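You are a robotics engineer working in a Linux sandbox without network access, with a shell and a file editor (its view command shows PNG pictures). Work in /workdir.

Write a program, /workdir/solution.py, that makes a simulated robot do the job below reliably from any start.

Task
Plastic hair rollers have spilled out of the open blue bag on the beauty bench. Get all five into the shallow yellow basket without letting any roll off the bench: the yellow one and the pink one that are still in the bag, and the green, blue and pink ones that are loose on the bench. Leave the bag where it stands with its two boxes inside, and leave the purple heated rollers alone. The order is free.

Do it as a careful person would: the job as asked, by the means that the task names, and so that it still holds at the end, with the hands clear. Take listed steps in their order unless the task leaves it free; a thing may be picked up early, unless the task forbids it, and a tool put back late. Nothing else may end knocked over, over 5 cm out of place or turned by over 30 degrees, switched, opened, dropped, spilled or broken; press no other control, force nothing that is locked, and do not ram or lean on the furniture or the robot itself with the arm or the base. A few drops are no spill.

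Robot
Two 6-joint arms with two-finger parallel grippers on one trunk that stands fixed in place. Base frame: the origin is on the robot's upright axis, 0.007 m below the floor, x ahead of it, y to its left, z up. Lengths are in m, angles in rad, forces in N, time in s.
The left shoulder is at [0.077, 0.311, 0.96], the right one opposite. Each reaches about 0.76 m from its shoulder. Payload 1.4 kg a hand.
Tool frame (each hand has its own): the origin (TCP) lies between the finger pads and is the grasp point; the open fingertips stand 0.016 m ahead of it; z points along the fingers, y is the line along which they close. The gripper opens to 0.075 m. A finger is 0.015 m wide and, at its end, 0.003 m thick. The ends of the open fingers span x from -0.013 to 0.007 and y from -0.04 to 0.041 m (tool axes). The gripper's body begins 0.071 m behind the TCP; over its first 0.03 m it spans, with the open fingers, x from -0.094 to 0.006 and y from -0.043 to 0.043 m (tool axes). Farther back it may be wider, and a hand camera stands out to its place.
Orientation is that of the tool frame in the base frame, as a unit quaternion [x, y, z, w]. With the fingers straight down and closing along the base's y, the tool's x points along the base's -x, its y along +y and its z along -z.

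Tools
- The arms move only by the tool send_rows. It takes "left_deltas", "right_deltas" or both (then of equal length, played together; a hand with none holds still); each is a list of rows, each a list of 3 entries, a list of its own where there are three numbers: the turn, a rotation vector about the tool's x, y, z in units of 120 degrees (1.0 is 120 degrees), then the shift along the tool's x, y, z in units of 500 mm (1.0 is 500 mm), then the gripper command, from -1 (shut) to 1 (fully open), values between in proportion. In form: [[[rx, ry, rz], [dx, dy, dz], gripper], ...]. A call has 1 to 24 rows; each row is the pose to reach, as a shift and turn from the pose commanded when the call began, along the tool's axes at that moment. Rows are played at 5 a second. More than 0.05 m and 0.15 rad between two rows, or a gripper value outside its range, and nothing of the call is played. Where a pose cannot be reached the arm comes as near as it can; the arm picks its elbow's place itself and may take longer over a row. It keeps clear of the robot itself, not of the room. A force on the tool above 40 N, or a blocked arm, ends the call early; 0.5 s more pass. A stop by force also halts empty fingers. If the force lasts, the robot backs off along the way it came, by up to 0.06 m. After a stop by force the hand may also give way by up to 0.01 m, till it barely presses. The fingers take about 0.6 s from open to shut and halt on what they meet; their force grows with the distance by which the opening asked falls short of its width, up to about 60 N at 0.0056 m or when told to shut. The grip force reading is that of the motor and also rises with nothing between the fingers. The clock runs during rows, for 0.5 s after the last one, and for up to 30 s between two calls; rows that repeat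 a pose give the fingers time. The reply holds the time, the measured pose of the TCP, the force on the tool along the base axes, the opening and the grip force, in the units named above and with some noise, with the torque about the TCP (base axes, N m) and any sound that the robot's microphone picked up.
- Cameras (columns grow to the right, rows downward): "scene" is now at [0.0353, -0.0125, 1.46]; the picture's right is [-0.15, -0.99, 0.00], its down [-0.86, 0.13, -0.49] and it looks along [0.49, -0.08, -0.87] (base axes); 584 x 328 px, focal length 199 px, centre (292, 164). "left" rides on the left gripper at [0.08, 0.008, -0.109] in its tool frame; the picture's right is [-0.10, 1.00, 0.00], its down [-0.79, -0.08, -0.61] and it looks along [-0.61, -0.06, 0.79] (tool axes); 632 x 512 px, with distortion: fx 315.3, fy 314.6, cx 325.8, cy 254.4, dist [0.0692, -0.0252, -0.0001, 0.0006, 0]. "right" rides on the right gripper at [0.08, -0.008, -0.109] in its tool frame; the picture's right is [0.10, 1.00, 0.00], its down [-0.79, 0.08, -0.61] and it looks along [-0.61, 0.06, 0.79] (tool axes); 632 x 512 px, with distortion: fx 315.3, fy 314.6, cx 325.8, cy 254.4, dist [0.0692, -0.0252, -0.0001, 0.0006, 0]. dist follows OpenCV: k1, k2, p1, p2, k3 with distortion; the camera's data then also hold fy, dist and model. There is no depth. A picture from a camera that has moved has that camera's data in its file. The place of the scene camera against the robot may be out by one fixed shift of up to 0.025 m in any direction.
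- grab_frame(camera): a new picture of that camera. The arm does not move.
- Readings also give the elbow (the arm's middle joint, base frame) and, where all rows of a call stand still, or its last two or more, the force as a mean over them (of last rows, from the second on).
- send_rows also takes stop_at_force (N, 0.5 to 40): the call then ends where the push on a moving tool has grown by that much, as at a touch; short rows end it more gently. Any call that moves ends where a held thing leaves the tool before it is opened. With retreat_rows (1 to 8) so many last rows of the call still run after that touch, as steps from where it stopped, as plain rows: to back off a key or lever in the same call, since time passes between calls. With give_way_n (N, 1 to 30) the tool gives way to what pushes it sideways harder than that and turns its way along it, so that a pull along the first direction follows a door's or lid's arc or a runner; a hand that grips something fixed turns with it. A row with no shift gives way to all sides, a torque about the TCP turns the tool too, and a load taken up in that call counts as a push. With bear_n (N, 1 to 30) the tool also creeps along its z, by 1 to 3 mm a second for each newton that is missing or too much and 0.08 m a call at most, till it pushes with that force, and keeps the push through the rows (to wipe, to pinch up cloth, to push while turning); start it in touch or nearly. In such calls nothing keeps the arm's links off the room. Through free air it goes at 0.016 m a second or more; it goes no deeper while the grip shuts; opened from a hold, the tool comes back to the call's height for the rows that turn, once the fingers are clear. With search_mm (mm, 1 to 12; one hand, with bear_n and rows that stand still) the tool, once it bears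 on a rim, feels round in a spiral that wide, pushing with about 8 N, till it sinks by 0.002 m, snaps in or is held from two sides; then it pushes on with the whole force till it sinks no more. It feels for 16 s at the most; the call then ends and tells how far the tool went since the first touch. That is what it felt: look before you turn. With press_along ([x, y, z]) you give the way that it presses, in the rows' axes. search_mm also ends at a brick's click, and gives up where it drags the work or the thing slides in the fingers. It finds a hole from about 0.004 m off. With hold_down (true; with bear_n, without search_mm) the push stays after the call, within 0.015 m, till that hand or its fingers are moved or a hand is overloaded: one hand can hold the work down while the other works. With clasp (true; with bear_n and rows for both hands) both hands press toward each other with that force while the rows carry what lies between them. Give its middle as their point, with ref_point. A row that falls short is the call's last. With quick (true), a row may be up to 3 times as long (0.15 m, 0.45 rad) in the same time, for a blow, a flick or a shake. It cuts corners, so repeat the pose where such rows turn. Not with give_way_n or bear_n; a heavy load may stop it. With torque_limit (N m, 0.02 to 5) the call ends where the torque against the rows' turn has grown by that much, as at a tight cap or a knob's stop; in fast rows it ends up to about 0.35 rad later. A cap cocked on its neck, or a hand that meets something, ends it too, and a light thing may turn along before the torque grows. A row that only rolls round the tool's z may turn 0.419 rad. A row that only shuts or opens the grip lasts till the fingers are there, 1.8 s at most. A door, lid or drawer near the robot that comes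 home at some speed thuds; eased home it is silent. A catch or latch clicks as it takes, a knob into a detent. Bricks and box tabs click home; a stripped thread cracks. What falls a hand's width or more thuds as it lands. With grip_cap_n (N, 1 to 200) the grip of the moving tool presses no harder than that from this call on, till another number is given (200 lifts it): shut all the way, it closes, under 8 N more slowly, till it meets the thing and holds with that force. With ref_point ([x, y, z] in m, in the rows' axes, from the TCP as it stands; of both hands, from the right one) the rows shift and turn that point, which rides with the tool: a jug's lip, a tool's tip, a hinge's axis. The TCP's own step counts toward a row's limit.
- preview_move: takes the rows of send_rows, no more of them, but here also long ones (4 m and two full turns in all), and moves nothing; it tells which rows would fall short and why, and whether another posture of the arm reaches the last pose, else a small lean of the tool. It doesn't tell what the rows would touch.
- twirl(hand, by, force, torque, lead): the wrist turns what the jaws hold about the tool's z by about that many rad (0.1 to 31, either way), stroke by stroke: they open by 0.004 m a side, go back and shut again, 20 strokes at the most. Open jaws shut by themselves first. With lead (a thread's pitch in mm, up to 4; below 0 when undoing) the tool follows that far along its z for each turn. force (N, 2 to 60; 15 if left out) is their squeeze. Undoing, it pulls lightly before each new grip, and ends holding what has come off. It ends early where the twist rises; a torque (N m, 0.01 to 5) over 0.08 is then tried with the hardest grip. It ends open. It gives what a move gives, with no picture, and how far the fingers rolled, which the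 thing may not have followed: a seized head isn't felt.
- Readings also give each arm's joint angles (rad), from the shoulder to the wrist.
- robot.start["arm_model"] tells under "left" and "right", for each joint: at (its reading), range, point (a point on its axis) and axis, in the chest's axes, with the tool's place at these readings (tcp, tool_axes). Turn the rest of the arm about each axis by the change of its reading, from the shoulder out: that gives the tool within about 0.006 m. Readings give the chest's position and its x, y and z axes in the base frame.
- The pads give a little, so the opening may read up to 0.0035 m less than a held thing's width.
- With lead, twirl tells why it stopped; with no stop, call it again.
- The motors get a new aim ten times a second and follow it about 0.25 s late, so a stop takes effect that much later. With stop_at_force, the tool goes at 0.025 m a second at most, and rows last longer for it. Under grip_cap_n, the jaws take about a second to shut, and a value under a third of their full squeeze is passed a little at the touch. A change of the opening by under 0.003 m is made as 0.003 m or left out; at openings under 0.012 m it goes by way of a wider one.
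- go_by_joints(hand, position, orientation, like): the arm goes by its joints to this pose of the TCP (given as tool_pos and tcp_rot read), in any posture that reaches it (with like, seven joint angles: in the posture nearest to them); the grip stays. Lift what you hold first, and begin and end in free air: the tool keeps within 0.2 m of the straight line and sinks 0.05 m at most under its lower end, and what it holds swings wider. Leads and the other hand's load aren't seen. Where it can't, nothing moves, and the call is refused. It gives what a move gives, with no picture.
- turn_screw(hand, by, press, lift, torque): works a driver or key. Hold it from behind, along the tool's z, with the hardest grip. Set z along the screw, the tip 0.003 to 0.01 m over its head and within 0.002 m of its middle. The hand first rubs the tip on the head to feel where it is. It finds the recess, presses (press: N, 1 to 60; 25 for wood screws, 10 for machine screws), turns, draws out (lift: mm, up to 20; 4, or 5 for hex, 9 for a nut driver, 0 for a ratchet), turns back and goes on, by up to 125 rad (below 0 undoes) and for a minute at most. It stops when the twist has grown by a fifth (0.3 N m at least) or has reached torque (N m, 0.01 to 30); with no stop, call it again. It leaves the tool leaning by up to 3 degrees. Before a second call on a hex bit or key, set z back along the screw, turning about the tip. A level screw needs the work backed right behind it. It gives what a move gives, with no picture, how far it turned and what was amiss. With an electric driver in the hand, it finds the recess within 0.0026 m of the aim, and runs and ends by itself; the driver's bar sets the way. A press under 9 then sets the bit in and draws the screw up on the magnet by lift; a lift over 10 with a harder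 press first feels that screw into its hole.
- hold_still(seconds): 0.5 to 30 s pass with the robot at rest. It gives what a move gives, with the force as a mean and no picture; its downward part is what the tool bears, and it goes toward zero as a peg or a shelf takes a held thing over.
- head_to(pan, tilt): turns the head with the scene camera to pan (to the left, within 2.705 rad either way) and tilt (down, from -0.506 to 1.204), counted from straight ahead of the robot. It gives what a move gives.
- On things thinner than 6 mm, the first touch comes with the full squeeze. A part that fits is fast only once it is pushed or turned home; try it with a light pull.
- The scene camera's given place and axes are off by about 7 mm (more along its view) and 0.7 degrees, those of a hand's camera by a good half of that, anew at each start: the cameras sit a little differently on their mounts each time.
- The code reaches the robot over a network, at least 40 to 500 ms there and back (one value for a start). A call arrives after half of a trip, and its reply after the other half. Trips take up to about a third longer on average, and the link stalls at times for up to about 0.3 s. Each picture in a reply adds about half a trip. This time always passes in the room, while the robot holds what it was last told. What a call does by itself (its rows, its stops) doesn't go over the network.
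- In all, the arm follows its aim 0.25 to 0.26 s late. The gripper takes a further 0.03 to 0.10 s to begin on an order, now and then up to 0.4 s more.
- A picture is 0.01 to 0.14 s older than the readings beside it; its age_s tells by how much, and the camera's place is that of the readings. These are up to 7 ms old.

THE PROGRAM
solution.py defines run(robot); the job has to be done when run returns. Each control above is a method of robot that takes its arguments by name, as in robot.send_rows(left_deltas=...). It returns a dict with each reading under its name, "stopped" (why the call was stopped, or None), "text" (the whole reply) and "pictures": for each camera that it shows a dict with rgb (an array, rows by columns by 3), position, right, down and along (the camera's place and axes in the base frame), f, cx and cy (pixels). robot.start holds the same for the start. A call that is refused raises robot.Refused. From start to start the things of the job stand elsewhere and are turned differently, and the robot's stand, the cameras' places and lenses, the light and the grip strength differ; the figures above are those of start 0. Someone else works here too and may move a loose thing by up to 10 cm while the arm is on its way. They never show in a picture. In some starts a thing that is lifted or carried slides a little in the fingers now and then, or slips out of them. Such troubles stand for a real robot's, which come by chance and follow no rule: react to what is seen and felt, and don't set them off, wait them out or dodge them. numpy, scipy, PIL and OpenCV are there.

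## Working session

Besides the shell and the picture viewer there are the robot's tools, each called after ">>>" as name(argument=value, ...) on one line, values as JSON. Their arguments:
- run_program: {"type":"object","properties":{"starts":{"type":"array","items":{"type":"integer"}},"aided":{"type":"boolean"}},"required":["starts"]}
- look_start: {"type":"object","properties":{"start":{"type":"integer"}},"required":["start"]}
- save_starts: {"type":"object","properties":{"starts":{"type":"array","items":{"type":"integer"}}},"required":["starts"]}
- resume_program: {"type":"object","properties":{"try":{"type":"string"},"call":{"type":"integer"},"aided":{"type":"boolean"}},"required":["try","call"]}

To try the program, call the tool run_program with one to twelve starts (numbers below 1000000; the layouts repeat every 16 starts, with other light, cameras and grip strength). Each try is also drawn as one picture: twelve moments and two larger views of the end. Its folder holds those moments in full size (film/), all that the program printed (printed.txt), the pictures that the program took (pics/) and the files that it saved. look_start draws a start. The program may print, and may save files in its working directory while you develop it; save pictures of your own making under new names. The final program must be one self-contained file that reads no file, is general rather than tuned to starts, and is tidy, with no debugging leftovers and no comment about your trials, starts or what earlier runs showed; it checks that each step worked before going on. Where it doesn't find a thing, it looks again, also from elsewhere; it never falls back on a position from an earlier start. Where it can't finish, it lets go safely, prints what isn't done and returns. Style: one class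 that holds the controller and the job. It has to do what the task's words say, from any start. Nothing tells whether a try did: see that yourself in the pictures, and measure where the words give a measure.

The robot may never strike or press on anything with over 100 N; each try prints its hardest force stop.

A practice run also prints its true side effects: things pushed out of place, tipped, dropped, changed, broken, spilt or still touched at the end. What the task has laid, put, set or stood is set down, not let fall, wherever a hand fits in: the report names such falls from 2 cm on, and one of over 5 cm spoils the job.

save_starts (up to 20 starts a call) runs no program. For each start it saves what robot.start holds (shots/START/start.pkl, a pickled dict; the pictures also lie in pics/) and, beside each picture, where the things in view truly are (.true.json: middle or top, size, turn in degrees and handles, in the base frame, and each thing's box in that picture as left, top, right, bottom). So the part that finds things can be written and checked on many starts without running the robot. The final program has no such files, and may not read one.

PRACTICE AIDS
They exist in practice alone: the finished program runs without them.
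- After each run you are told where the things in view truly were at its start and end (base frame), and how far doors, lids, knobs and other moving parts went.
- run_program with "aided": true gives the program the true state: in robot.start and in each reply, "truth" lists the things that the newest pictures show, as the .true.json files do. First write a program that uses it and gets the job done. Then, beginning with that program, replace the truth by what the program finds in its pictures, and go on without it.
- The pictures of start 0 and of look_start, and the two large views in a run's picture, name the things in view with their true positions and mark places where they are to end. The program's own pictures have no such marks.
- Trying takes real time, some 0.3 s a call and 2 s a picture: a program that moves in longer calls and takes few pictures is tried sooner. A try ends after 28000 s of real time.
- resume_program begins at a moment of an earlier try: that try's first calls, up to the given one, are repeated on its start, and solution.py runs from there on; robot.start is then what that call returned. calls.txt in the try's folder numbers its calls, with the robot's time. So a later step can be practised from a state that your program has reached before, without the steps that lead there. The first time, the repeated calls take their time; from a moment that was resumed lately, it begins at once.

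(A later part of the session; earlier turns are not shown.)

>>> run_program(starts=[208,1313,2466,3619,47012,58325,69638,70951,812264,923577,34890,456203], aided=false)

```text
start 208: the program ran to its end; ended at 207 s after 99 calls; force stops 0; side effects: none; picture: runs/011_start208/film.png
truly, at the start (base frame, m): hair roller middle [0.416, 0.264, 0.803], turned 50.0 degrees; peg basket top [0.421, 0.113, 0.776], turned -178.0 degrees; hair roller middle [0.581, 0.247, 0.803], turned 101.0 degrees; hair roller middle [0.474, 0.445, 0.803], turned -119.0 degrees; hair roller middle [0.427, -0.051, 0.871], turned 92.0 degrees; hair roller middle [0.432, -0.244, 0.887], turned 85.0 degrees; laundry soap box middle [0.426, -0.195, 0.82], turned 85.0 degrees; baby bag middle [0.432, -0.146, 0.874], turned 92.0 degrees; prayer beads box middle [0.419, -0.07, 0.811], turned 93.0 degrees; tarnished ring middle [0.592, -0.257, 0.777], turned 92.0 degrees; beauty bench third drawer middle [0.504, -0.416, 0.663], slid to 0.0 (shut 0.0, open 0.311); tarnished bangle middle [0.605, -0.339, 0.783], turned 92.0 degrees; peg basket middle [0.421, 0.113, 0.798], turned -178.0 degrees; dish of henna paste middle [0.588, 0.33, 0.784], turned 92.0 degrees; used foundation brush middle [0.357, 0.57, 0.785], turned 92.0 degrees; paisley henna block middle [0.585, 0.415, 0.799], turned 92.0 degrees
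truly, at the end (base frame, m): hair roller middle [0.405, 0.136, 0.807], turned 16.0 degrees; peg basket top [0.421, 0.113, 0.776], turned -178.0 degrees; hair roller middle [0.365, 0.073, 0.807], turned 33.0 degrees; hair roller middle [0.349, 0.123, 0.807], turned -143.0 degrees; hair roller middle [0.491, 0.118, 0.807], turned 143.0 degrees; hair roller middle [0.437, 0.101, 0.807], turned 84.0 degrees; used foundation brush middle [0.357, 0.57, 0.785], turned 92.0 degrees; used foundation brush middle [0.402, 0.572, 0.785], turned 92.0 degrees
truly, parts that move: beauty bench third drawer slides from 0 (shut) to 311 (open) mm: 0 at the start, 0 to 0 on the way, 0 at the end; beauty bench second drawer slides from 0 (shut) to 311 (open) mm: 0 at the start, 0 to 0 on the way, 0 at the end; nail lamp 30 second key slides from 0 (shut) to 3 (open) mm: -0 at the start, -0 to -0 on the way, -0 at the end; nail lamp 60 second key slides from 0 (shut) to 3 (open) mm: -0 at the start, -0 to -0 on the way, -0 at the end; ultrasonic cleaner start key slides from 0 (shut) to 3 (open) mm: -0 at the start, -0 to -0 on the way, -0 at the end; nail lamp tray slides from 0 (shut) to 110 (open) mm: 0 at the start, 0 to 0 on the way, 0 at the end; wax warmer dial turns from 0 (shut) to 160 (open) degrees: 0 at the start, 0 to 0 on the way, 0 at the end; ultrasonic cleaner lid turns from 0 (shut) to 105 (open) degrees: -0 at the start, -0 to -0 on the way, -0 at the end
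All five rollers are in the basket.

start 1313: the program ran to its end; ended at 178 s after 94 calls; force stops 0; side effects: none; picture: runs/011_start1313/film.png
truly, at the start (base frame, m): hair roller middle [0.516, 0.253, 0.815], turned 78.0 degrees; peg basket top [0.575, 0.046, 0.788], turned 16.0 degrees; hair roller middle [0.645, 0.207, 0.815], turned -84.0 degrees; hair roller middle [0.547, 0.31, 0.815], turned -171.0 degrees; used foundation brush middle [0.522, 0.48, 0.796], turned 94.0 degrees; prayer beads box middle [0.6, -0.159, 0.823], turned 94.0 degrees; used foundation brush middle [0.567, 0.483, 0.796], turned 94.0 degrees; peg basket middle [0.575, 0.046, 0.81], turned 16.0 degrees; baby bag middle [0.615, -0.235, 0.886], turned 94.0 degrees; laundry soap box middle [0.61, -0.283, 0.831], turned 87.0 degrees
truly, at the end (base frame, m): hair roller middle [0.619, 0.097, 0.819], turned 15.0 degrees; peg basket top [0.575, 0.046, 0.788], turned 16.0 degrees; hair roller middle [0.576, 0.045, 0.819], turned -83.0 degrees; hair roller middle [0.525, 0.005, 0.819], turned 142.0 degrees; hair roller middle [0.628, 0.036, 0.819], turned 167.0 degrees; hair roller middle [0.502, 0.05, 0.819], turned 80.0 degrees; used foundation brush middle [0.522, 0.48, 0.796], turned 94.0 degrees
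truly, parts that move: beauty bench second drawer slides from 0 (shut) to 311 (open) mm: 0 at the start, 0 to 0 on the way, 0 at the end; nail lamp 60 second key slides from 0 (shut) to 3 (open) mm: -0 at the start, -0 to -0 on the way, -0 at the end; ultrasonic cleaner lid turns from 0 (shut) to 105 (open) degrees: -0 at the start, -0 to -0 on the way, -0 at the end; ultrasonic cleaner start key slides from 0 (shut) to 3 (open) mm: -0 at the start, -0 to -0 on the way, -0 at the end; nail lamp 30 second key slides from 0 (shut) to 3 (open) mm: -0 at the start, -0 to -0 on the way, -0 at the end; beauty bench third drawer slides from 0 (shut) to 311 (open) mm: 0 at the start, 0 to 0 on the way, 0 at the end; wax warmer dial turns from 0 (shut) to 160 (open) degrees: 0 at the start, 0 to 0 on the way, 0 at the end; nail lamp tray slides from 0 (shut) to 110 (open) mm: 0 at the start, 0 to 0 on the way, 0 at the end
All five rollers are in the basket.

start 2466: the program ran to its end; ended at 174 s after 98 calls; force stops 0; side effects: none; picture: runs/011_start2466/film.png
truly, at the start (base frame, m): hair roller middle [0.442, 0.347, 0.805], turned 46.0 degrees; peg basket top [0.517, 0.073, 0.778], turned 2.0 degrees; hair roller middle [0.535, 0.205, 0.805], turned -90.0 degrees; hair roller middle [0.607, 0.416, 0.805], turned 114.0 degrees; hair roller middle [0.517, -0.07, 0.873], turned 91.0 degrees; hair roller middle [0.515, -0.262, 0.888], turned 83.0 degrees; prayer beads box middle [0.508, -0.088, 0.813], turned 91.0 degrees; baby bag middle [0.519, -0.165, 0.876], turned 90.0 degrees; peg basket middle [0.517, 0.073, 0.8], turned 2.0 degrees; laundry soap box middle [0.51, -0.213, 0.821], turned 83.0 degrees; used foundation brush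 middle [0.467, 0.554, 0.786], turned 90.0 degrees; gel nail on its stand middle [0.672, 0.166, 0.791], turned 90.0 degrees; gel nail on its stand middle [0.672, 0.111, 0.791], turned 90.0 degrees; dish of henna paste middle [0.691, 0.306, 0.785], turned 90.0 degrees; used foundation brush middle [0.512, 0.554, 0.786], turned 90.0 degrees
truly, at the end (base frame, m): hair roller middle [0.52, 0.048, 0.809], turned -5.0 degrees; peg basket top [0.517, 0.073, 0.778], turned 2.0 degrees; hair roller middle [0.576, 0.075, 0.809], turned -122.0 degrees; hair roller middle [0.545, 0.113, 0.809], turned 37.0 degrees; hair roller middle [0.444, 0.059, 0.809], turned 136.0 degrees; hair roller middle [0.485, 0.086, 0.809], turned 97.0 degrees; used foundation brush middle [0.467, 0.554, 0.786], turned 90.0 degrees; used foundation brush middle [0.512, 0.554, 0.786], turned 90.0 degrees
truly, parts that move: ultrasonic cleaner start key slides from 0 (shut) to 3 (open) mm: -0 at the start, -0 to -0 on the way, -0 at the end; beauty bench second drawer slides from 0 (shut) to 311 (open) mm: 0 at the start, 0 to 0 on the way, 0 at the end; nail lamp 60 second key slides from 0 (shut) to 3 (open) mm: -0 at the start, -0 to -0 on the way, -0 at the end; ultrasonic cleaner lid turns from 0 (shut) to 105 (open) degrees: -0 at the start, -0 to -0 on the way, -0 at the end; nail lamp 30 second key slides from 0 (shut) to 3 (open) mm: -0 at the start, -0 to -0 on the way, -0 at the end; beauty bench third drawer slides from 0 (shut) to 311 (open) mm: 0 at the start, 0 to 0 on the way, 0 at the end; wax warmer dial turns from 0 (shut) to 160 (open) degrees: 0 at the start, 0 to 0 on the way, 0 at the end; brush washer key slides from 0 (shut) to 3 (open) mm: -0 at the start, -0 to -0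 on the way, -0 at the end
All five rollers are in the basket.

start 3619: the program ran to its end; ended at 163 s after 93 calls; force stops 0; side effects: none; picture: runs/011_start3619/film.png
truly, at the start (base frame, m): hair roller middle [0.381, 0.223, 0.801], turned 129.0 degrees; peg basket top [0.432, 0.05, 0.774], turned -93.0 degrees; hair roller middle [0.472, 0.236, 0.801], turned 94.0 degrees; hair roller middle [0.541, 0.36, 0.801], turned -119.0 degrees; hair roller middle [0.496, -0.128, 0.869], turned 92.0 degrees; hair roller middle [0.497, -0.32, 0.885], turned 84.0 degrees; peg basket middle [0.432, 0.05, 0.796], turned -93.0 degrees; prayer beads box middle [0.487, -0.146, 0.809], turned 92.0 degrees; baby bag middle [0.499, -0.223, 0.872], turned 92.0 degrees; laundry soap box middle [0.492, -0.271, 0.818], turned 84.0 degrees; gel nail on its stand middle [0.646, 0.111, 0.788], turned 92.0 degrees; used foundation brush middle [0.434, 0.495, 0.783], turned 92.0 degrees; gel nail on its stand middle [0.647, 0.056, 0.788], turned 92.0 degrees; dish of henna paste middle [0.662, 0.252, 0.782], turned 92.0 degrees; gel nail on its stand middle [0.649, 0.001, 0.788], turned 92.0 degrees
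truly, at the end (base frame, m): hair roller middle [0.441, -0.011, 0.805], turned 72.0 degrees; peg basket top [0.432, 0.049, 0.774], turned -93.0 degrees; hair roller middle [0.396, 0.096, 0.805], turned 108.0 degrees; hair roller middle [0.392, 0.008, 0.805], turned -139.0 degrees; hair roller middle [0.448, 0.104, 0.805], turned 179.0 degrees; hair roller middle [0.445, 0.049, 0.805], turned 110.0 degrees; used foundation brush middle [0.434, 0.495, 0.783], turned 92.0 degrees; used foundation brush middle [0.479, 0.496, 0.783], turned 92.0 degrees; laundry soap box middle [0.492, -0.271, 0.818], turned 83.0 degrees
truly, parts that move: ultrasonic cleaner start key slides from 0 (shut) to 3 (open) mm: -0 at the start, -0 to -0 on the way, -0 at the end; beauty bench second drawer slides from 0 (shut) to 311 (open) mm: 0 at the start, 0 to 0 on the way, 0 at the end; nail lamp 60 second key slides from 0 (shut) to 3 (open) mm: -0 at the start, -0 to -0 on the way, -0 at the end; wax warmer dial turns from 0 (shut) to 160 (open) degrees: 0 at the start, 0 to 0 on the way, 0 at the end; beauty bench third drawer slides from 0 (shut) to 311 (open) mm: 0 at the start, 0 to 0 on the way, 0 at the end; ultrasonic cleaner lid turns from 0 (shut) to 105 (open) degrees: -0 at the start, -0 to -0 on the way, -0 at the end; nail lamp 30 second key slides from 0 (shut) to 3 (open) mm: -0 at the start, -0 to -0 on the way, -0 at the end; brush washer key slides from 0 (shut) to 3 (open) mm: -0 at the start, -0 to -0 on the way, -0 at the end
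All five rollers are in the basket.

start 47012: the program ran to its end; ended at 204 s after 93 calls; force stops 0; side effects: none; picture: runs/011_start47012/film.png
truly, at the start (base frame, m): hair roller middle [0.521, 0.164, 0.815], turned -17.0 degrees; peg basket top [0.588, 0.052, 0.788], turned -173.0 degrees; hair roller middle [0.669, 0.249, 0.815], turned 94.0 degrees; hair roller middle [0.582, 0.252, 0.815], turned -23.0 degrees; hair roller middle [0.607, -0.112, 0.883], turned 97.0 degrees; hair roller middle [0.626, -0.304, 0.899], turned 90.0 degrees; prayer beads box middle [0.6, -0.131, 0.823], turned 97.0 degrees; peg basket middle [0.588, 0.052, 0.81], turned -173.0 degrees; baby bag middle [0.619, -0.207, 0.886], turned 97.0 degrees; laundry soap box middle [0.616, -0.255, 0.832], turned 90.0 degrees
truly, at the end (base frame, m): hair roller middle [0.63, 0.079, 0.819], turned 41.0 degrees; peg basket top [0.588, 0.052, 0.788], turned -173.0 degrees; hair roller middle [0.541, 0.083, 0.819], turned 46.0 degrees; hair roller middle [0.52, 0.018, 0.819], turned -19.0 degrees; hair roller middle [0.574, 0.05, 0.819], turned 160.0 degrees; hair roller middle [0.564, 0.012, 0.819], turned 99.0 degrees; used foundation brush middle [0.489, 0.502, 0.797], turned 97.0 degrees; used foundation brush middle [0.533, 0.507, 0.797], turned 97.0 degrees
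truly, parts that move: beauty bench second drawer slides from 0 (shut) to 311 (open) mm: 0 at the start, 0 to 0 on the way, 0 at the end; ultrasonic cleaner start key slides from 0 (shut) to 3 (open) mm: -0 at the start, -0 to -0 on the way, -0 at the end; nail lamp 60 second key slides from 0 (shut) to 3 (open) mm: -0 at the start, -0 to -0 on the way, -0 at the end; nail lamp 30 second key slides from 0 (shut) to 3 (open) mm: -0 at the start, -0 to -0 on the way, -0 at the end; beauty bench third drawer slides from 0 (shut) to 311 (open) mm: 0 at the start, 0 to 0 on the way, 0 at the end; wax warmer dial turns from 0 (shut) to 160 (open) degrees: 0 at the start, 0 to 0 on the way, 0 at the end; ultrasonic cleaner lid turns from 0 (shut) to 105 (open) degrees: -0 at the start, -0 to -0 on the way, -0 at the end; nail lamp tray slides from 0 (shut) to 110 (open) mm: 0 at the start, 0 to 0 on the way, 0 at the end
All five rollers are in the basket.

start 58325: the program ran to its end; ended at 180 s after 93 calls; force stops 0; side effects: none; picture: runs/011_start58325/film.png
truly, at the start (base frame, m): hair roller middle [0.473, 0.239, 0.807], turned -176.0 degrees; peg basket top [0.477, 0.098, 0.78], turned -9.0 degrees; hair roller middle [0.592, 0.292, 0.807], turned -90.0 degrees; hair roller middle [0.477, 0.316, 0.807], turned -58.0 degrees; hair roller middle [0.478, -0.094, 0.875], turned 86.0 degrees; hair roller middle [0.459, -0.285, 0.891], turned 78.0 degrees; prayer beads box middle [0.468, -0.111, 0.815], turned 86.0 degrees; baby bag middle [0.472, -0.189, 0.879], turned 85.0 degrees; peg basket middle [0.477, 0.098, 0.802], turned -9.0 degrees; laundry soap box middle [0.459, -0.236, 0.824], turned 78.0 degrees; used foundation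 brush middle [0.483, 0.532, 0.789], turned 85.0 degrees; used foundation brush middle [0.527, 0.528, 0.789], turned 85.0 degrees; gel nail on its stand middle [0.653, 0.128, 0.794], turned 85.0 degrees; dish of henna paste middle [0.684, 0.266, 0.788], turned 85.0 degrees; gel nail on its stand middle [0.644, 0.018, 0.794], turned 85.0 degrees
truly, at the end (base frame, m): hair roller middle [0.545, 0.075, 0.811], turned -168.0 degrees; hair roller middle [0.408, 0.121, 0.811], turned -116.0 degrees; hair roller middle [0.506, 0.093, 0.811], turned -85.0 degrees; hair roller middle [0.468, 0.122, 0.811], turned 174.0 degrees; hair roller middle [0.446, 0.077, 0.811], turned 95.0 degrees; used foundation brush middle [0.483, 0.532, 0.789], turned 85.0 degrees; used foundation brush middle [0.527, 0.528, 0.789], turned 85.0 degrees
truly, parts that move: beauty bench second drawer slides from 0 (shut) to 311 (open) mm: 0 at the start, 0 to 0 on the way, 0 at the end; ultrasonic cleaner start key slides from 0 (shut) to 3 (open) mm: -0 at the start, -0 to -0 on the way, -0 at the end; nail lamp 60 second key slides from 0 (shut) to 3 (open) mm: -0 at the start, -0 to -0 on the way, -0 at the end; nail lamp tray slides from 0 (shut) to 110 (open) mm: 0 at the start, 0 to 0 on the way, 0 at the end; beauty bench third drawer slides from 0 (shut) to 311 (open) mm: 0 at the start, 0 to 0 on the way, 0 at the end; wax warmer dial turns from 0 (shut) to 160 (open) degrees: 0 at the start, 0 to 0 on the way, 0 at the end; ultrasonic cleaner lid turns from 0 (shut) to 105 (open) degrees: -0 at the start, -0 to -0 on the way, -0 at the end; nail lamp 30 second key slides from 0 (shut) to 3 (open) mm: -0 at the start, -0 to -0 on the way, -0 at the end
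All five rollers are in the basket.

start 69638: the program ran to its end; ended at 169 s after 90 calls; force stops 0; side effects: none; picture: runs/011_start69638/film.png
truly, at the start (base frame, m): hair roller middle [0.531, 0.147, 0.801], turned 9.0 degrees; peg basket top [0.546, 0.014, 0.774], turned 3.0 degrees; hair roller middle [0.546, 0.26, 0.801], turned 31.0 degrees; hair roller middle [0.45, 0.289, 0.801], turned -128.0 degrees; hair roller middle [0.544, -0.135, 0.869], turned 94.0 degrees; hair roller middle [0.555, -0.327, 0.885], turned 87.0 degrees; used foundation brush middle [0.453, 0.484, 0.783], turned 94.0 degrees; prayer beads box middle [0.537, -0.154, 0.809], turned 95.0 degrees; baby bag middle [0.552, -0.23, 0.872], turned 94.0 degrees; used foundation brush middle [0.497, 0.487, 0.783], turned 94.0 degrees; laundry soap box middle [0.547, -0.278, 0.818], turned 87.0 degrees; peg basket middle [0.546, 0.014, 0.796], turned 3.0 degrees; practice pad middle [0.431, 0.804, 0.774], turned -86.0 degrees
truly, at the end (base frame, m): hair roller middle [0.49, -0.026, 0.805], turned 4.0 degrees; peg basket top [0.546, 0.014, 0.774], turned 3.0 degrees; hair roller middle [0.49, 0.024, 0.805], turned 8.0 degrees; hair roller middle [0.548, 0.054, 0.805], turned 169.0 degrees; hair roller middle [0.607, 0.018, 0.805], turned 136.0 degrees; hair roller middle [0.559, 0.0, 0.805], turned 76.0 degrees; used foundation brush middle [0.453, 0.484, 0.783], turned 94.0 degrees; used foundation brush middle [0.497, 0.487, 0.783], turned 94.0 degrees
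truly, parts that move: ultrasonic cleaner start key slides from 0 (shut) to 3 (open) mm: -0 at the start, -0 to -0 on the way, -0 at the end; beauty bench second drawer slides from 0 (shut) to 311 (open) mm: 0 at the start, 0 to 0 on the way, 0 at the end; nail lamp 60 second key slides from 0 (shut) to 3 (open) mm: -0 at the start, -0 to -0 on the way, -0 at the end; nail lamp tray slides from 0 (shut) to 110 (open) mm: 0 at the start, 0 to 0 on the way, 0 at the end; nail lamp 30 second key slides from 0 (shut) to 3 (open) mm: -0 at the start, -0 to -0 on the way, -0 at the end; beauty bench third drawer slides from 0 (shut) to 311 (open) mm: 0 at the start, 0 to 0 on the way, 0 at the end; wax warmer dial turns from 0 (shut) to 160 (open) degrees: 0 at the start, 0 to 0 on the way, 0 at the end; ultrasonic cleaner lid turns from 0 (shut) to 105 (open) degrees: -0 at the start, -0 to -0 on the way, -0 at the end
All five rollers are in the basket.

start 70951: the program ran to its end; ended at 180 s after 100 calls; force stops 0; side effects: none; picture: runs/011_start70951/film.png
truly, at the start (base frame, m): hair roller middle [0.665, 0.206, 0.817], turned 7.0 degrees; peg basket top [0.572, -0.018, 0.79], turned 167.0 degrees; hair roller middle [0.679, 0.138, 0.817], turned 83.0 degrees; hair roller middle [0.567, 0.25, 0.817], turned -19.0 degrees; hair roller middle [0.596, -0.187, 0.885], turned 87.0 degrees; hair roller middle [0.581, -0.378, 0.901], turned 80.0 degrees; prayer beads box middle [0.586, -0.204, 0.825], turned 87.0 degrees; baby bag middle [0.591, -0.281, 0.888], turned 87.0 degrees; peg basket middle [0.572, -0.018, 0.812], turned 167.0 degrees; laundry soap box middle [0.58, -0.329, 0.834], turned 80.0 degrees; used foundation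 brush middle [0.587, 0.439, 0.799], turned 87.0 degrees; used foundation brush middle [0.632, 0.436, 0.799], turned 87.0 degrees
truly, at the end (base frame, m): hair roller middle [0.509, 0.021, 0.821], turned 37.0 degrees; peg basket top [0.572, -0.018, 0.79], turned 167.0 degrees; hair roller middle [0.595, 0.001, 0.821], turned 86.0 degrees; hair roller middle [0.549, 0.012, 0.821], turned -78.0 degrees; hair roller middle [0.627, -0.041, 0.821], turned 150.0 degrees; hair roller middle [0.507, -0.039, 0.821], turned 128.0 degrees
truly, parts that move: ultrasonic cleaner start key slides from 0 (shut) to 3 (open) mm: -0 at the start, -0 to -0 on the way, -0 at the end; beauty bench second drawer slides from 0 (shut) to 311 (open) mm: 0 at the start, 0 to 0 on the way, 0 at the end; nail lamp 60 second key slides from 0 (shut) to 3 (open) mm: -0 at the start, -0 to -0 on the way, -0 at the end; nail lamp 30 second key slides from 0 (shut) to 3 (open) mm: -0 at the start, -0 to -0 on the way, -0 at the end; beauty bench third drawer slides from 0 (shut) to 311 (open) mm: 0 at the start, 0 to 0 on the way, 0 at the end; wax warmer dial turns from 0 (shut) to 160 (open) degrees: 0 at the start, 0 to 0 on the way, 0 at the end; ultrasonic cleaner lid turns from 0 (shut) to 105 (open) degrees: -0 at the start, -0 to -0 on the way, -0 at the end; brush washer key slides from 0 (shut) to 3 (open) mm: -0 at the start, -0 to -0 on the way, -0 at the end
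All five rollers are in the basket.

start 812264: the program ran to its end; ended at 195 s after 100 calls; force stops 0; side effects: none; picture: runs/011_start812264/film.png
truly, at the start (base frame, m): hair roller middle [0.558, 0.255, 0.817], turned -13.0 degrees; peg basket top [0.632, 0.037, 0.79], turned -89.0 degrees; hair roller middle [0.596, 0.188, 0.817], turned 86.0 degrees; hair roller middle [0.674, 0.198, 0.817], turned 160.0 degrees; hair roller middle [0.614, -0.331, 0.901], turned 84.0 degrees; used foundation brush middle [0.559, 0.484, 0.799], turned 91.0 degrees; prayer beads box middle [0.606, -0.157, 0.825], turned 91.0 degrees; used foundation brush middle [0.604, 0.485, 0.799], turned 91.0 degrees; baby bag middle [0.617, -0.234, 0.888], turned 91.0 degrees
truly, at the end (base frame, m): hair roller middle [0.661, 0.064, 0.821], turned -37.0 degrees; hair roller middle [0.621, 0.093, 0.821], turned 106.0 degrees; hair roller middle [0.592, 0.037, 0.821], turned 152.0 degrees; hair roller middle [0.647, -0.005, 0.821], turned 149.0 degrees; hair roller middle [0.594, -0.022, 0.821], turned 35.0 degrees; used foundation brush middle [0.559, 0.484, 0.799], turned 91.0 degrees
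truly, parts that move: ultrasonic cleaner start key slides from 0 (shut) to 3 (open) mm: -0 at the start, -0 to -0 on the way, -0 at the end; beauty bench second drawer slides from 0 (shut) to 311 (open) mm: 0 at the start, 0 to 0 on the way, 0 at the end; nail lamp 60 second key slides from 0 (shut) to 3 (open) mm: -0 at the start, -0 to -0 on the way, -0 at the end; ultrasonic cleaner lid turns from 0 (shut) to 105 (open) degrees: -0 at the start, -0 to -0 on the way, -0 at the end; nail lamp 30 second key slides from 0 (shut) to 3 (open) mm: -0 at the start, -0 to -0 on the way, -0 at the end; beauty bench third drawer slides from 0 (shut) to 311 (open) mm: 0 at the start, 0 to 0 on the way, 0 at the end; wax warmer dial turns from 0 (shut) to 160 (open) degrees: 0 at the start, 0 to 0 on the way, 0 at the end; nail lamp tray slides from 0 (shut) to 110 (open) mm: 0 at the start, 0 to 0 on the way, 0 at the end
All five rollers are in the basket.

start 923577: the program ran to its end; ended at 175 s after 95 calls; force stops 0; side effects: none; picture: runs/011_start923577/film.png
truly, at the start (base frame, m): hair roller middle [0.439, 0.216, 0.803], turned -116.0 degrees; peg basket top [0.533, 0.002, 0.776], turned 173.0 degrees; hair roller middle [0.534, 0.277, 0.803], turned 126.0 degrees; hair roller middle [0.586, -0.163, 0.871], turned 95.0 degrees; hair roller middle [0.6, -0.355, 0.887], turned 88.0 degrees; peg basket middle [0.533, 0.002, 0.798], turned 173.0 degrees; prayer beads box middle [0.579, -0.182, 0.811], turned 96.0 degrees; baby bag middle [0.596, -0.257, 0.874], turned 95.0 degrees; laundry soap box middle [0.592, -0.306, 0.82], turned 88.0 degrees; used foundation brush middle [0.484, 0.454, 0.785], turned 95.0 degrees
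truly, at the end (base frame, m): hair roller middle [0.497, 0.042, 0.807], turned 178.0 degrees; peg basket top [0.533, 0.002, 0.776], turned 173.0 degrees; hair roller middle [0.565, 0.022, 0.807], turned 66.0 degrees; hair roller middle [0.459, -0.016, 0.807], turned 119.0 degrees; hair roller middle [0.59, -0.031, 0.807], turned 170.0 degrees; hair roller middle [0.518, -0.021, 0.807], turned 105.0 degrees; used foundation brush middle [0.484, 0.454, 0.785], turned 95.0 degrees; used foundation brush middle [0.529, 0.458, 0.785], turned 95.0 degrees
truly, parts that move: ultrasonic cleaner start key slides from 0 (shut) to 3 (open) mm: -0 at the start, -0 to -0 on the way, -0 at the end; beauty bench second drawer slides from 0 (shut) to 311 (open) mm: 0 at the start, 0 to 0 on the way, 0 at the end; ultrasonic cleaner lid turns from 0 (shut) to 105 (open) degrees: -0 at the start, -0 to -0 on the way, -0 at the end; nail lamp 60 second key slides from 0 (shut) to 3 (open) mm: -0 at the start, -0 to -0 on the way, -0 at the end; beauty bench third drawer slides from 0 (shut) to 311 (open) mm: 0 at the start, 0 to 0 on the way, 0 at the end; wax warmer dial turns from 0 (shut) to 160 (open) degrees: 0 at the start, 0 to 0 on the way, 0 at the end; nail lamp tray slides from 0 (shut) to 110 (open) mm: 0 at the start, 0 to 0 on the way, 0 at the end; nail lamp 30 second key slides from 0 (shut) to 3 (open) mm: -0 at the start, -0 to -0 on the way, -0 at the end
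All five rollers are in the basket.

start 34890: the program ran to its end; ended at 184 s after 92 calls; force stops 0; side effects: none; picture: runs/011_start34890/film.png
truly, at the start (base frame, m): hair roller middle [0.602, 0.179, 0.817], turned 115.0 degrees; peg basket top [0.592, 0.031, 0.79], turned 175.0 degrees; hair roller middle [0.674, 0.237, 0.817], turned -57.0 degrees; hair roller middle [0.501, 0.244, 0.817], turned 55.0 degrees; hair roller middle [0.578, -0.134, 0.885], turned 86.0 degrees; prayer beads box middle [0.568, -0.151, 0.825], turned 86.0 degrees; baby bag middle [0.572, -0.229, 0.888], turned 85.0 degrees; used foundation brush middle [0.583, 0.492, 0.799], turned 85.0 degrees; laundry soap box middle [0.559, -0.276, 0.834], turned 78.0 degrees; peg basket middle [0.592, 0.031, 0.812], turned 175.0 degrees; used foundation brush middle [0.627, 0.488, 0.799], turned 85.0 degrees
truly, at the end (base frame, m): hair roller middle [0.58, 0.056, 0.821], turned 80.0 degrees; peg basket top [0.592, 0.031, 0.79], turned 175.0 degrees; hair roller middle [0.519, 0.012, 0.821], turned -70.0 degrees; hair roller middle [0.538, 0.073, 0.821], turned -7.0 degrees; hair roller middle [0.653, 0.016, 0.821], turned 156.0 degrees; hair roller middle [0.609, 0.018, 0.821], turned 60.0 degrees
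truly, parts that move: beauty bench second drawer slides from 0 (shut) to 311 (open) mm: 0 at the start, 0 to 0 on the way, 0 at the end; ultrasonic cleaner start key slides from 0 (shut) to 3 (open) mm: -0 at the start, -0 to -0 on the way, -0 at the end; nail lamp 60 second key slides from 0 (shut) to 3 (open) mm: -0 at the start, -0 to -0 on the way, -0 at the end; ultrasonic cleaner lid turns from 0 (shut) to 105 (open) degrees: -0 at the start, -0 to -0 on the way, -0 at the end; nail lamp tray slides from 0 (shut) to 110 (open) mm: 0 at the start, 0 to 0 on the way, 0 at the end; nail lamp 30 second key slides from 0 (shut) to 3 (open) mm: -0 at the start, -0 to -0 on the way, -0 at the end; beauty bench third drawer slides from 0 (shut) to 311 (open) mm: 0 at the start, 0 to 0 on the way, 0 at the end; wax warmer dial turns from 0 (shut) to 160 (open) degrees: 0 at the start, 0 to 0 on the way, 0 at the end
All five rollers are in the basket.

start 456203: the program ran to its end; ended at 170 s after 93 calls; force stops 0; side effects: none; picture: runs/011_start456203/film.png
truly, at the start (base frame, m): hair roller middle [0.362, 0.276, 0.807], turned -99.0 degrees; peg basket top [0.446, 0.058, 0.78], turned -9.0 degrees; hair roller middle [0.45, 0.296, 0.807], turned -99.0 degrees; hair roller middle [0.43, 0.364, 0.807], turned -39.0 degrees; hair roller middle [0.485, -0.091, 0.875], turned 93.0 degrees; hair roller middle [0.491, -0.283, 0.891], turned 86.0 degrees; prayer beads box middle [0.478, -0.109, 0.815], turned 93.0 degrees; peg basket middle [0.446, 0.058, 0.802], turned -9.0 degrees; baby bag middle [0.491, -0.186, 0.878], turned 93.0 degrees; laundry soap box middle [0.485, -0.234, 0.824], turned 86.0 degrees; used foundation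 brush middle [0.41, 0.53, 0.789], turned 93.0 degrees; used foundation brush middle [0.455, 0.532, 0.789], turned 93.0 degrees; dish of henna paste middle [0.643, 0.292, 0.787], turned 93.0 degrees; gel nail on its stand middle [0.63, 0.151, 0.793], turned 93.0 degrees; paisley henna block middle [0.639, 0.377, 0.803], turned 93.0 degrees; gel nail on its stand middle [0.636, 0.042, 0.793], turned 93.0 degrees
truly, at the end (base frame, m): hair roller middle [0.493, 0.076, 0.811], turned -152.0 degrees; peg basket top [0.446, 0.058, 0.78], turned -9.0 degrees; hair roller middle [0.373, 0.056, 0.811], turned -123.0 degrees; hair roller middle [0.429, 0.048, 0.811], turned -114.0 degrees; hair roller middle [0.425, 0.099, 0.811], turned -167.0 degrees; hair roller middle [0.515, 0.035, 0.811], turned 57.0 degrees; used foundation brush middle [0.41, 0.53, 0.789], turned 93.0 degrees; used foundation brush middle [0.455, 0.532, 0.789], turned 93.0 degrees
truly, parts that move: ultrasonic cleaner start key slides from 0 (shut) to 3 (open) mm: -0 at the start, -0 to -0 on the way, -0 at the end; beauty bench second drawer slides from 0 (shut) to 311 (open) mm: 0 at the start, 0 to 0 on the way, 0 at the end; nail lamp 60 second key slides from 0 (shut) to 3 (open) mm: -0 at the start, -0 to -0 on the way, -0 at the end; beauty bench third drawer slides from 0 (shut) to 311 (open) mm: 0 at the start, 0 to 0 on the way, 0 at the end; wax warmer dial turns from 0 (shut) to 160 (open) degrees: 0 at the start, 0 to 0 on the way, 0 at the end; ultrasonic cleaner lid turns from 0 (shut) to 105 (open) degrees: -0 at the start, -0 to -0 on the way, -0 at the end; nail lamp tray slides from 0 (shut) to 110 (open) mm: 0 at the start, 0 to 0 on the way, 0 at the end; nail lamp 30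 second key slides from 0 (shut) to 3 (open) mm: -0 at the start, -0 to -0 on the way, -0 at the end
All five rollers are in the basket.
```

```bash
cd /workdir && ls runs/011_start208; cat > dev/inb.py <<'E'
import numpy as np
def chk(name,b,yaw,R):
    c,s=np.cos(np.radians(yaw)),np.sin(np.radians(yaw))
    L=(np.array(R)[:,:2]-b[:2])@np.array([[c,-s],[s,c]])
    m=np.min([0.1035,0.0686]-np.abs(L))-0.016
    print(name,len(R),'least gap to wall mm %.0f'%(m*1000),'centre over basket floor mm',sorted(set(np.round((np.array(R)[:,2]-b[2])*1000).tolist())))
E
python3 - <<'E'
import sys; sys.path.insert(0,'/workdir/dev')
from inb import *
chk(208,[0.421,0.113,0.776],-178,[[0.405,0.136,0.807],[0.365,0.073,0.807],[0.349,0.123,0.807],[0.491,0.118,0.807],[0.437,0.101,0.807]])
chk(1313,[0.575,0.046,0.788],16,[[0.619,0.097,0.819],[0.576,0.045,0.819],[0.525,0.005,0.819],[0.628,0.036,0.819],[0.502,0.05,0.819]])
chk(2466,[0.517,0.073,0.778],2,[[0.52,0.048,0.809],[0.576,0.075,0.809],[0.545,0.113,0.809],[0.444,0.059,0.809],[0.485,0.086,0.809]])
chk(3619,[0.432,0.049,0.774],-93,[[0.441,-0.011,0.805],[0.396,0.096,0.805],[0.392,0.008,0.805],[0.448,0.104,0.805],[0.445,0.049,0.805]])
chk(47012,[0.588,0.052,0.788],-173,[[0.63,0.079,0.819],[0.541,0.083,0.819],[0.52,0.018,0.819],[0.574,0.05,0.819],[0.564,0.012,0.819]])
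chk(58325,[0.477,0.098,0.78],-9,[[0.545,0.075,0.811],[0.408,0.121,0.811],[0.506,0.093,0.811],[0.468,0.122,0.811],[0.446,0.077,0.811]])
chk(69638,[0.546,0.014,0.774],3,[[0.49,-0.026,0.805],[0.49,0.024,0.805],[0.548,0.054,0.805],[0.607,0.018,0.805],[0.559,0.0,0.805]])
chk(70951,[0.572,-0.018,0.79],167,[[0.509,0.021,0.821],[0.595,0.001,0.821],[0.549,0.012,0.821],[0.627,-0.041,0.821],[0.507,-0.039,0.821]])
chk(812264,[0.632,0.037,0.79],-89,[[0.661,0.064,0.821],[0.621,0.093,0.821],[0.592,0.037,0.821],[0.647,-0.005,0.821],[0.594,-0.022,0.821]])
chk(923577,[0.533,0.002,0.776],173,[[0.497,0.042,0.807],[0.565,0.022,0.807],[0.459,-0.016,0.807],[0.59,-0.031,0.807],[0.518,-0.021,0.807]])
chk(34890,[0.592,0.031,0.79],175,[[0.58,0.056,0.821],[0.519,0.012,0.821],[0.538,0.073,0.821],[0.653,0.016,0.821],[0.609,0.018,0.821]])
chk(456203,[0.446,0.058,0.78],-9,[[0.493,0.076,0.811],[0.373,0.056,0.811],[0.429,0.048,0.811],[0.425,0.099,0.811],[0.515,0.035,0.811]])
for s in [300,7021,15838,90015,123456,234577,345682,567891,678900,789013,890126,999983]: print(s,s%16,end='; ')
E
```

```text
calls.txt
film
film.png
pics
printed.txt
solution.py
208 5 least gap to wall mm 15 centre over basket floor mm [31.0]
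1313 5 least gap to wall mm 16 centre over basket floor mm [31.0]
2466 5 least gap to wall mm 14 centre over basket floor mm [31.0]
3619 5 least gap to wall mm 14 centre over basket floor mm [31.0]
47012 5 least gap to wall mm 16 centre over basket floor mm [31.0]
58325 5 least gap to wall mm 16 centre over basket floor mm [31.0]
69638 5 least gap to wall mm 13 centre over basket floor mm [31.0]
70951 5 least gap to wall mm 17 centre over basket floor mm [31.0]
812264 5 least gap to wall mm 13 centre over basket floor mm [31.0]
923577 5 least gap to wall mm 16 centre over basket floor mm [31.0]
34890 5 least gap to wall mm 15 centre over basket floor mm [31.0]
456203 5 least gap to wall mm 15 centre over basket floor mm [31.0]
300 12; 7021 13; 15838 14; 90015 15; 123456 0; 234577 1; 345682 2; 567891 3; 678900 4; 789013 5; 890126 14; 999983 15; 
```

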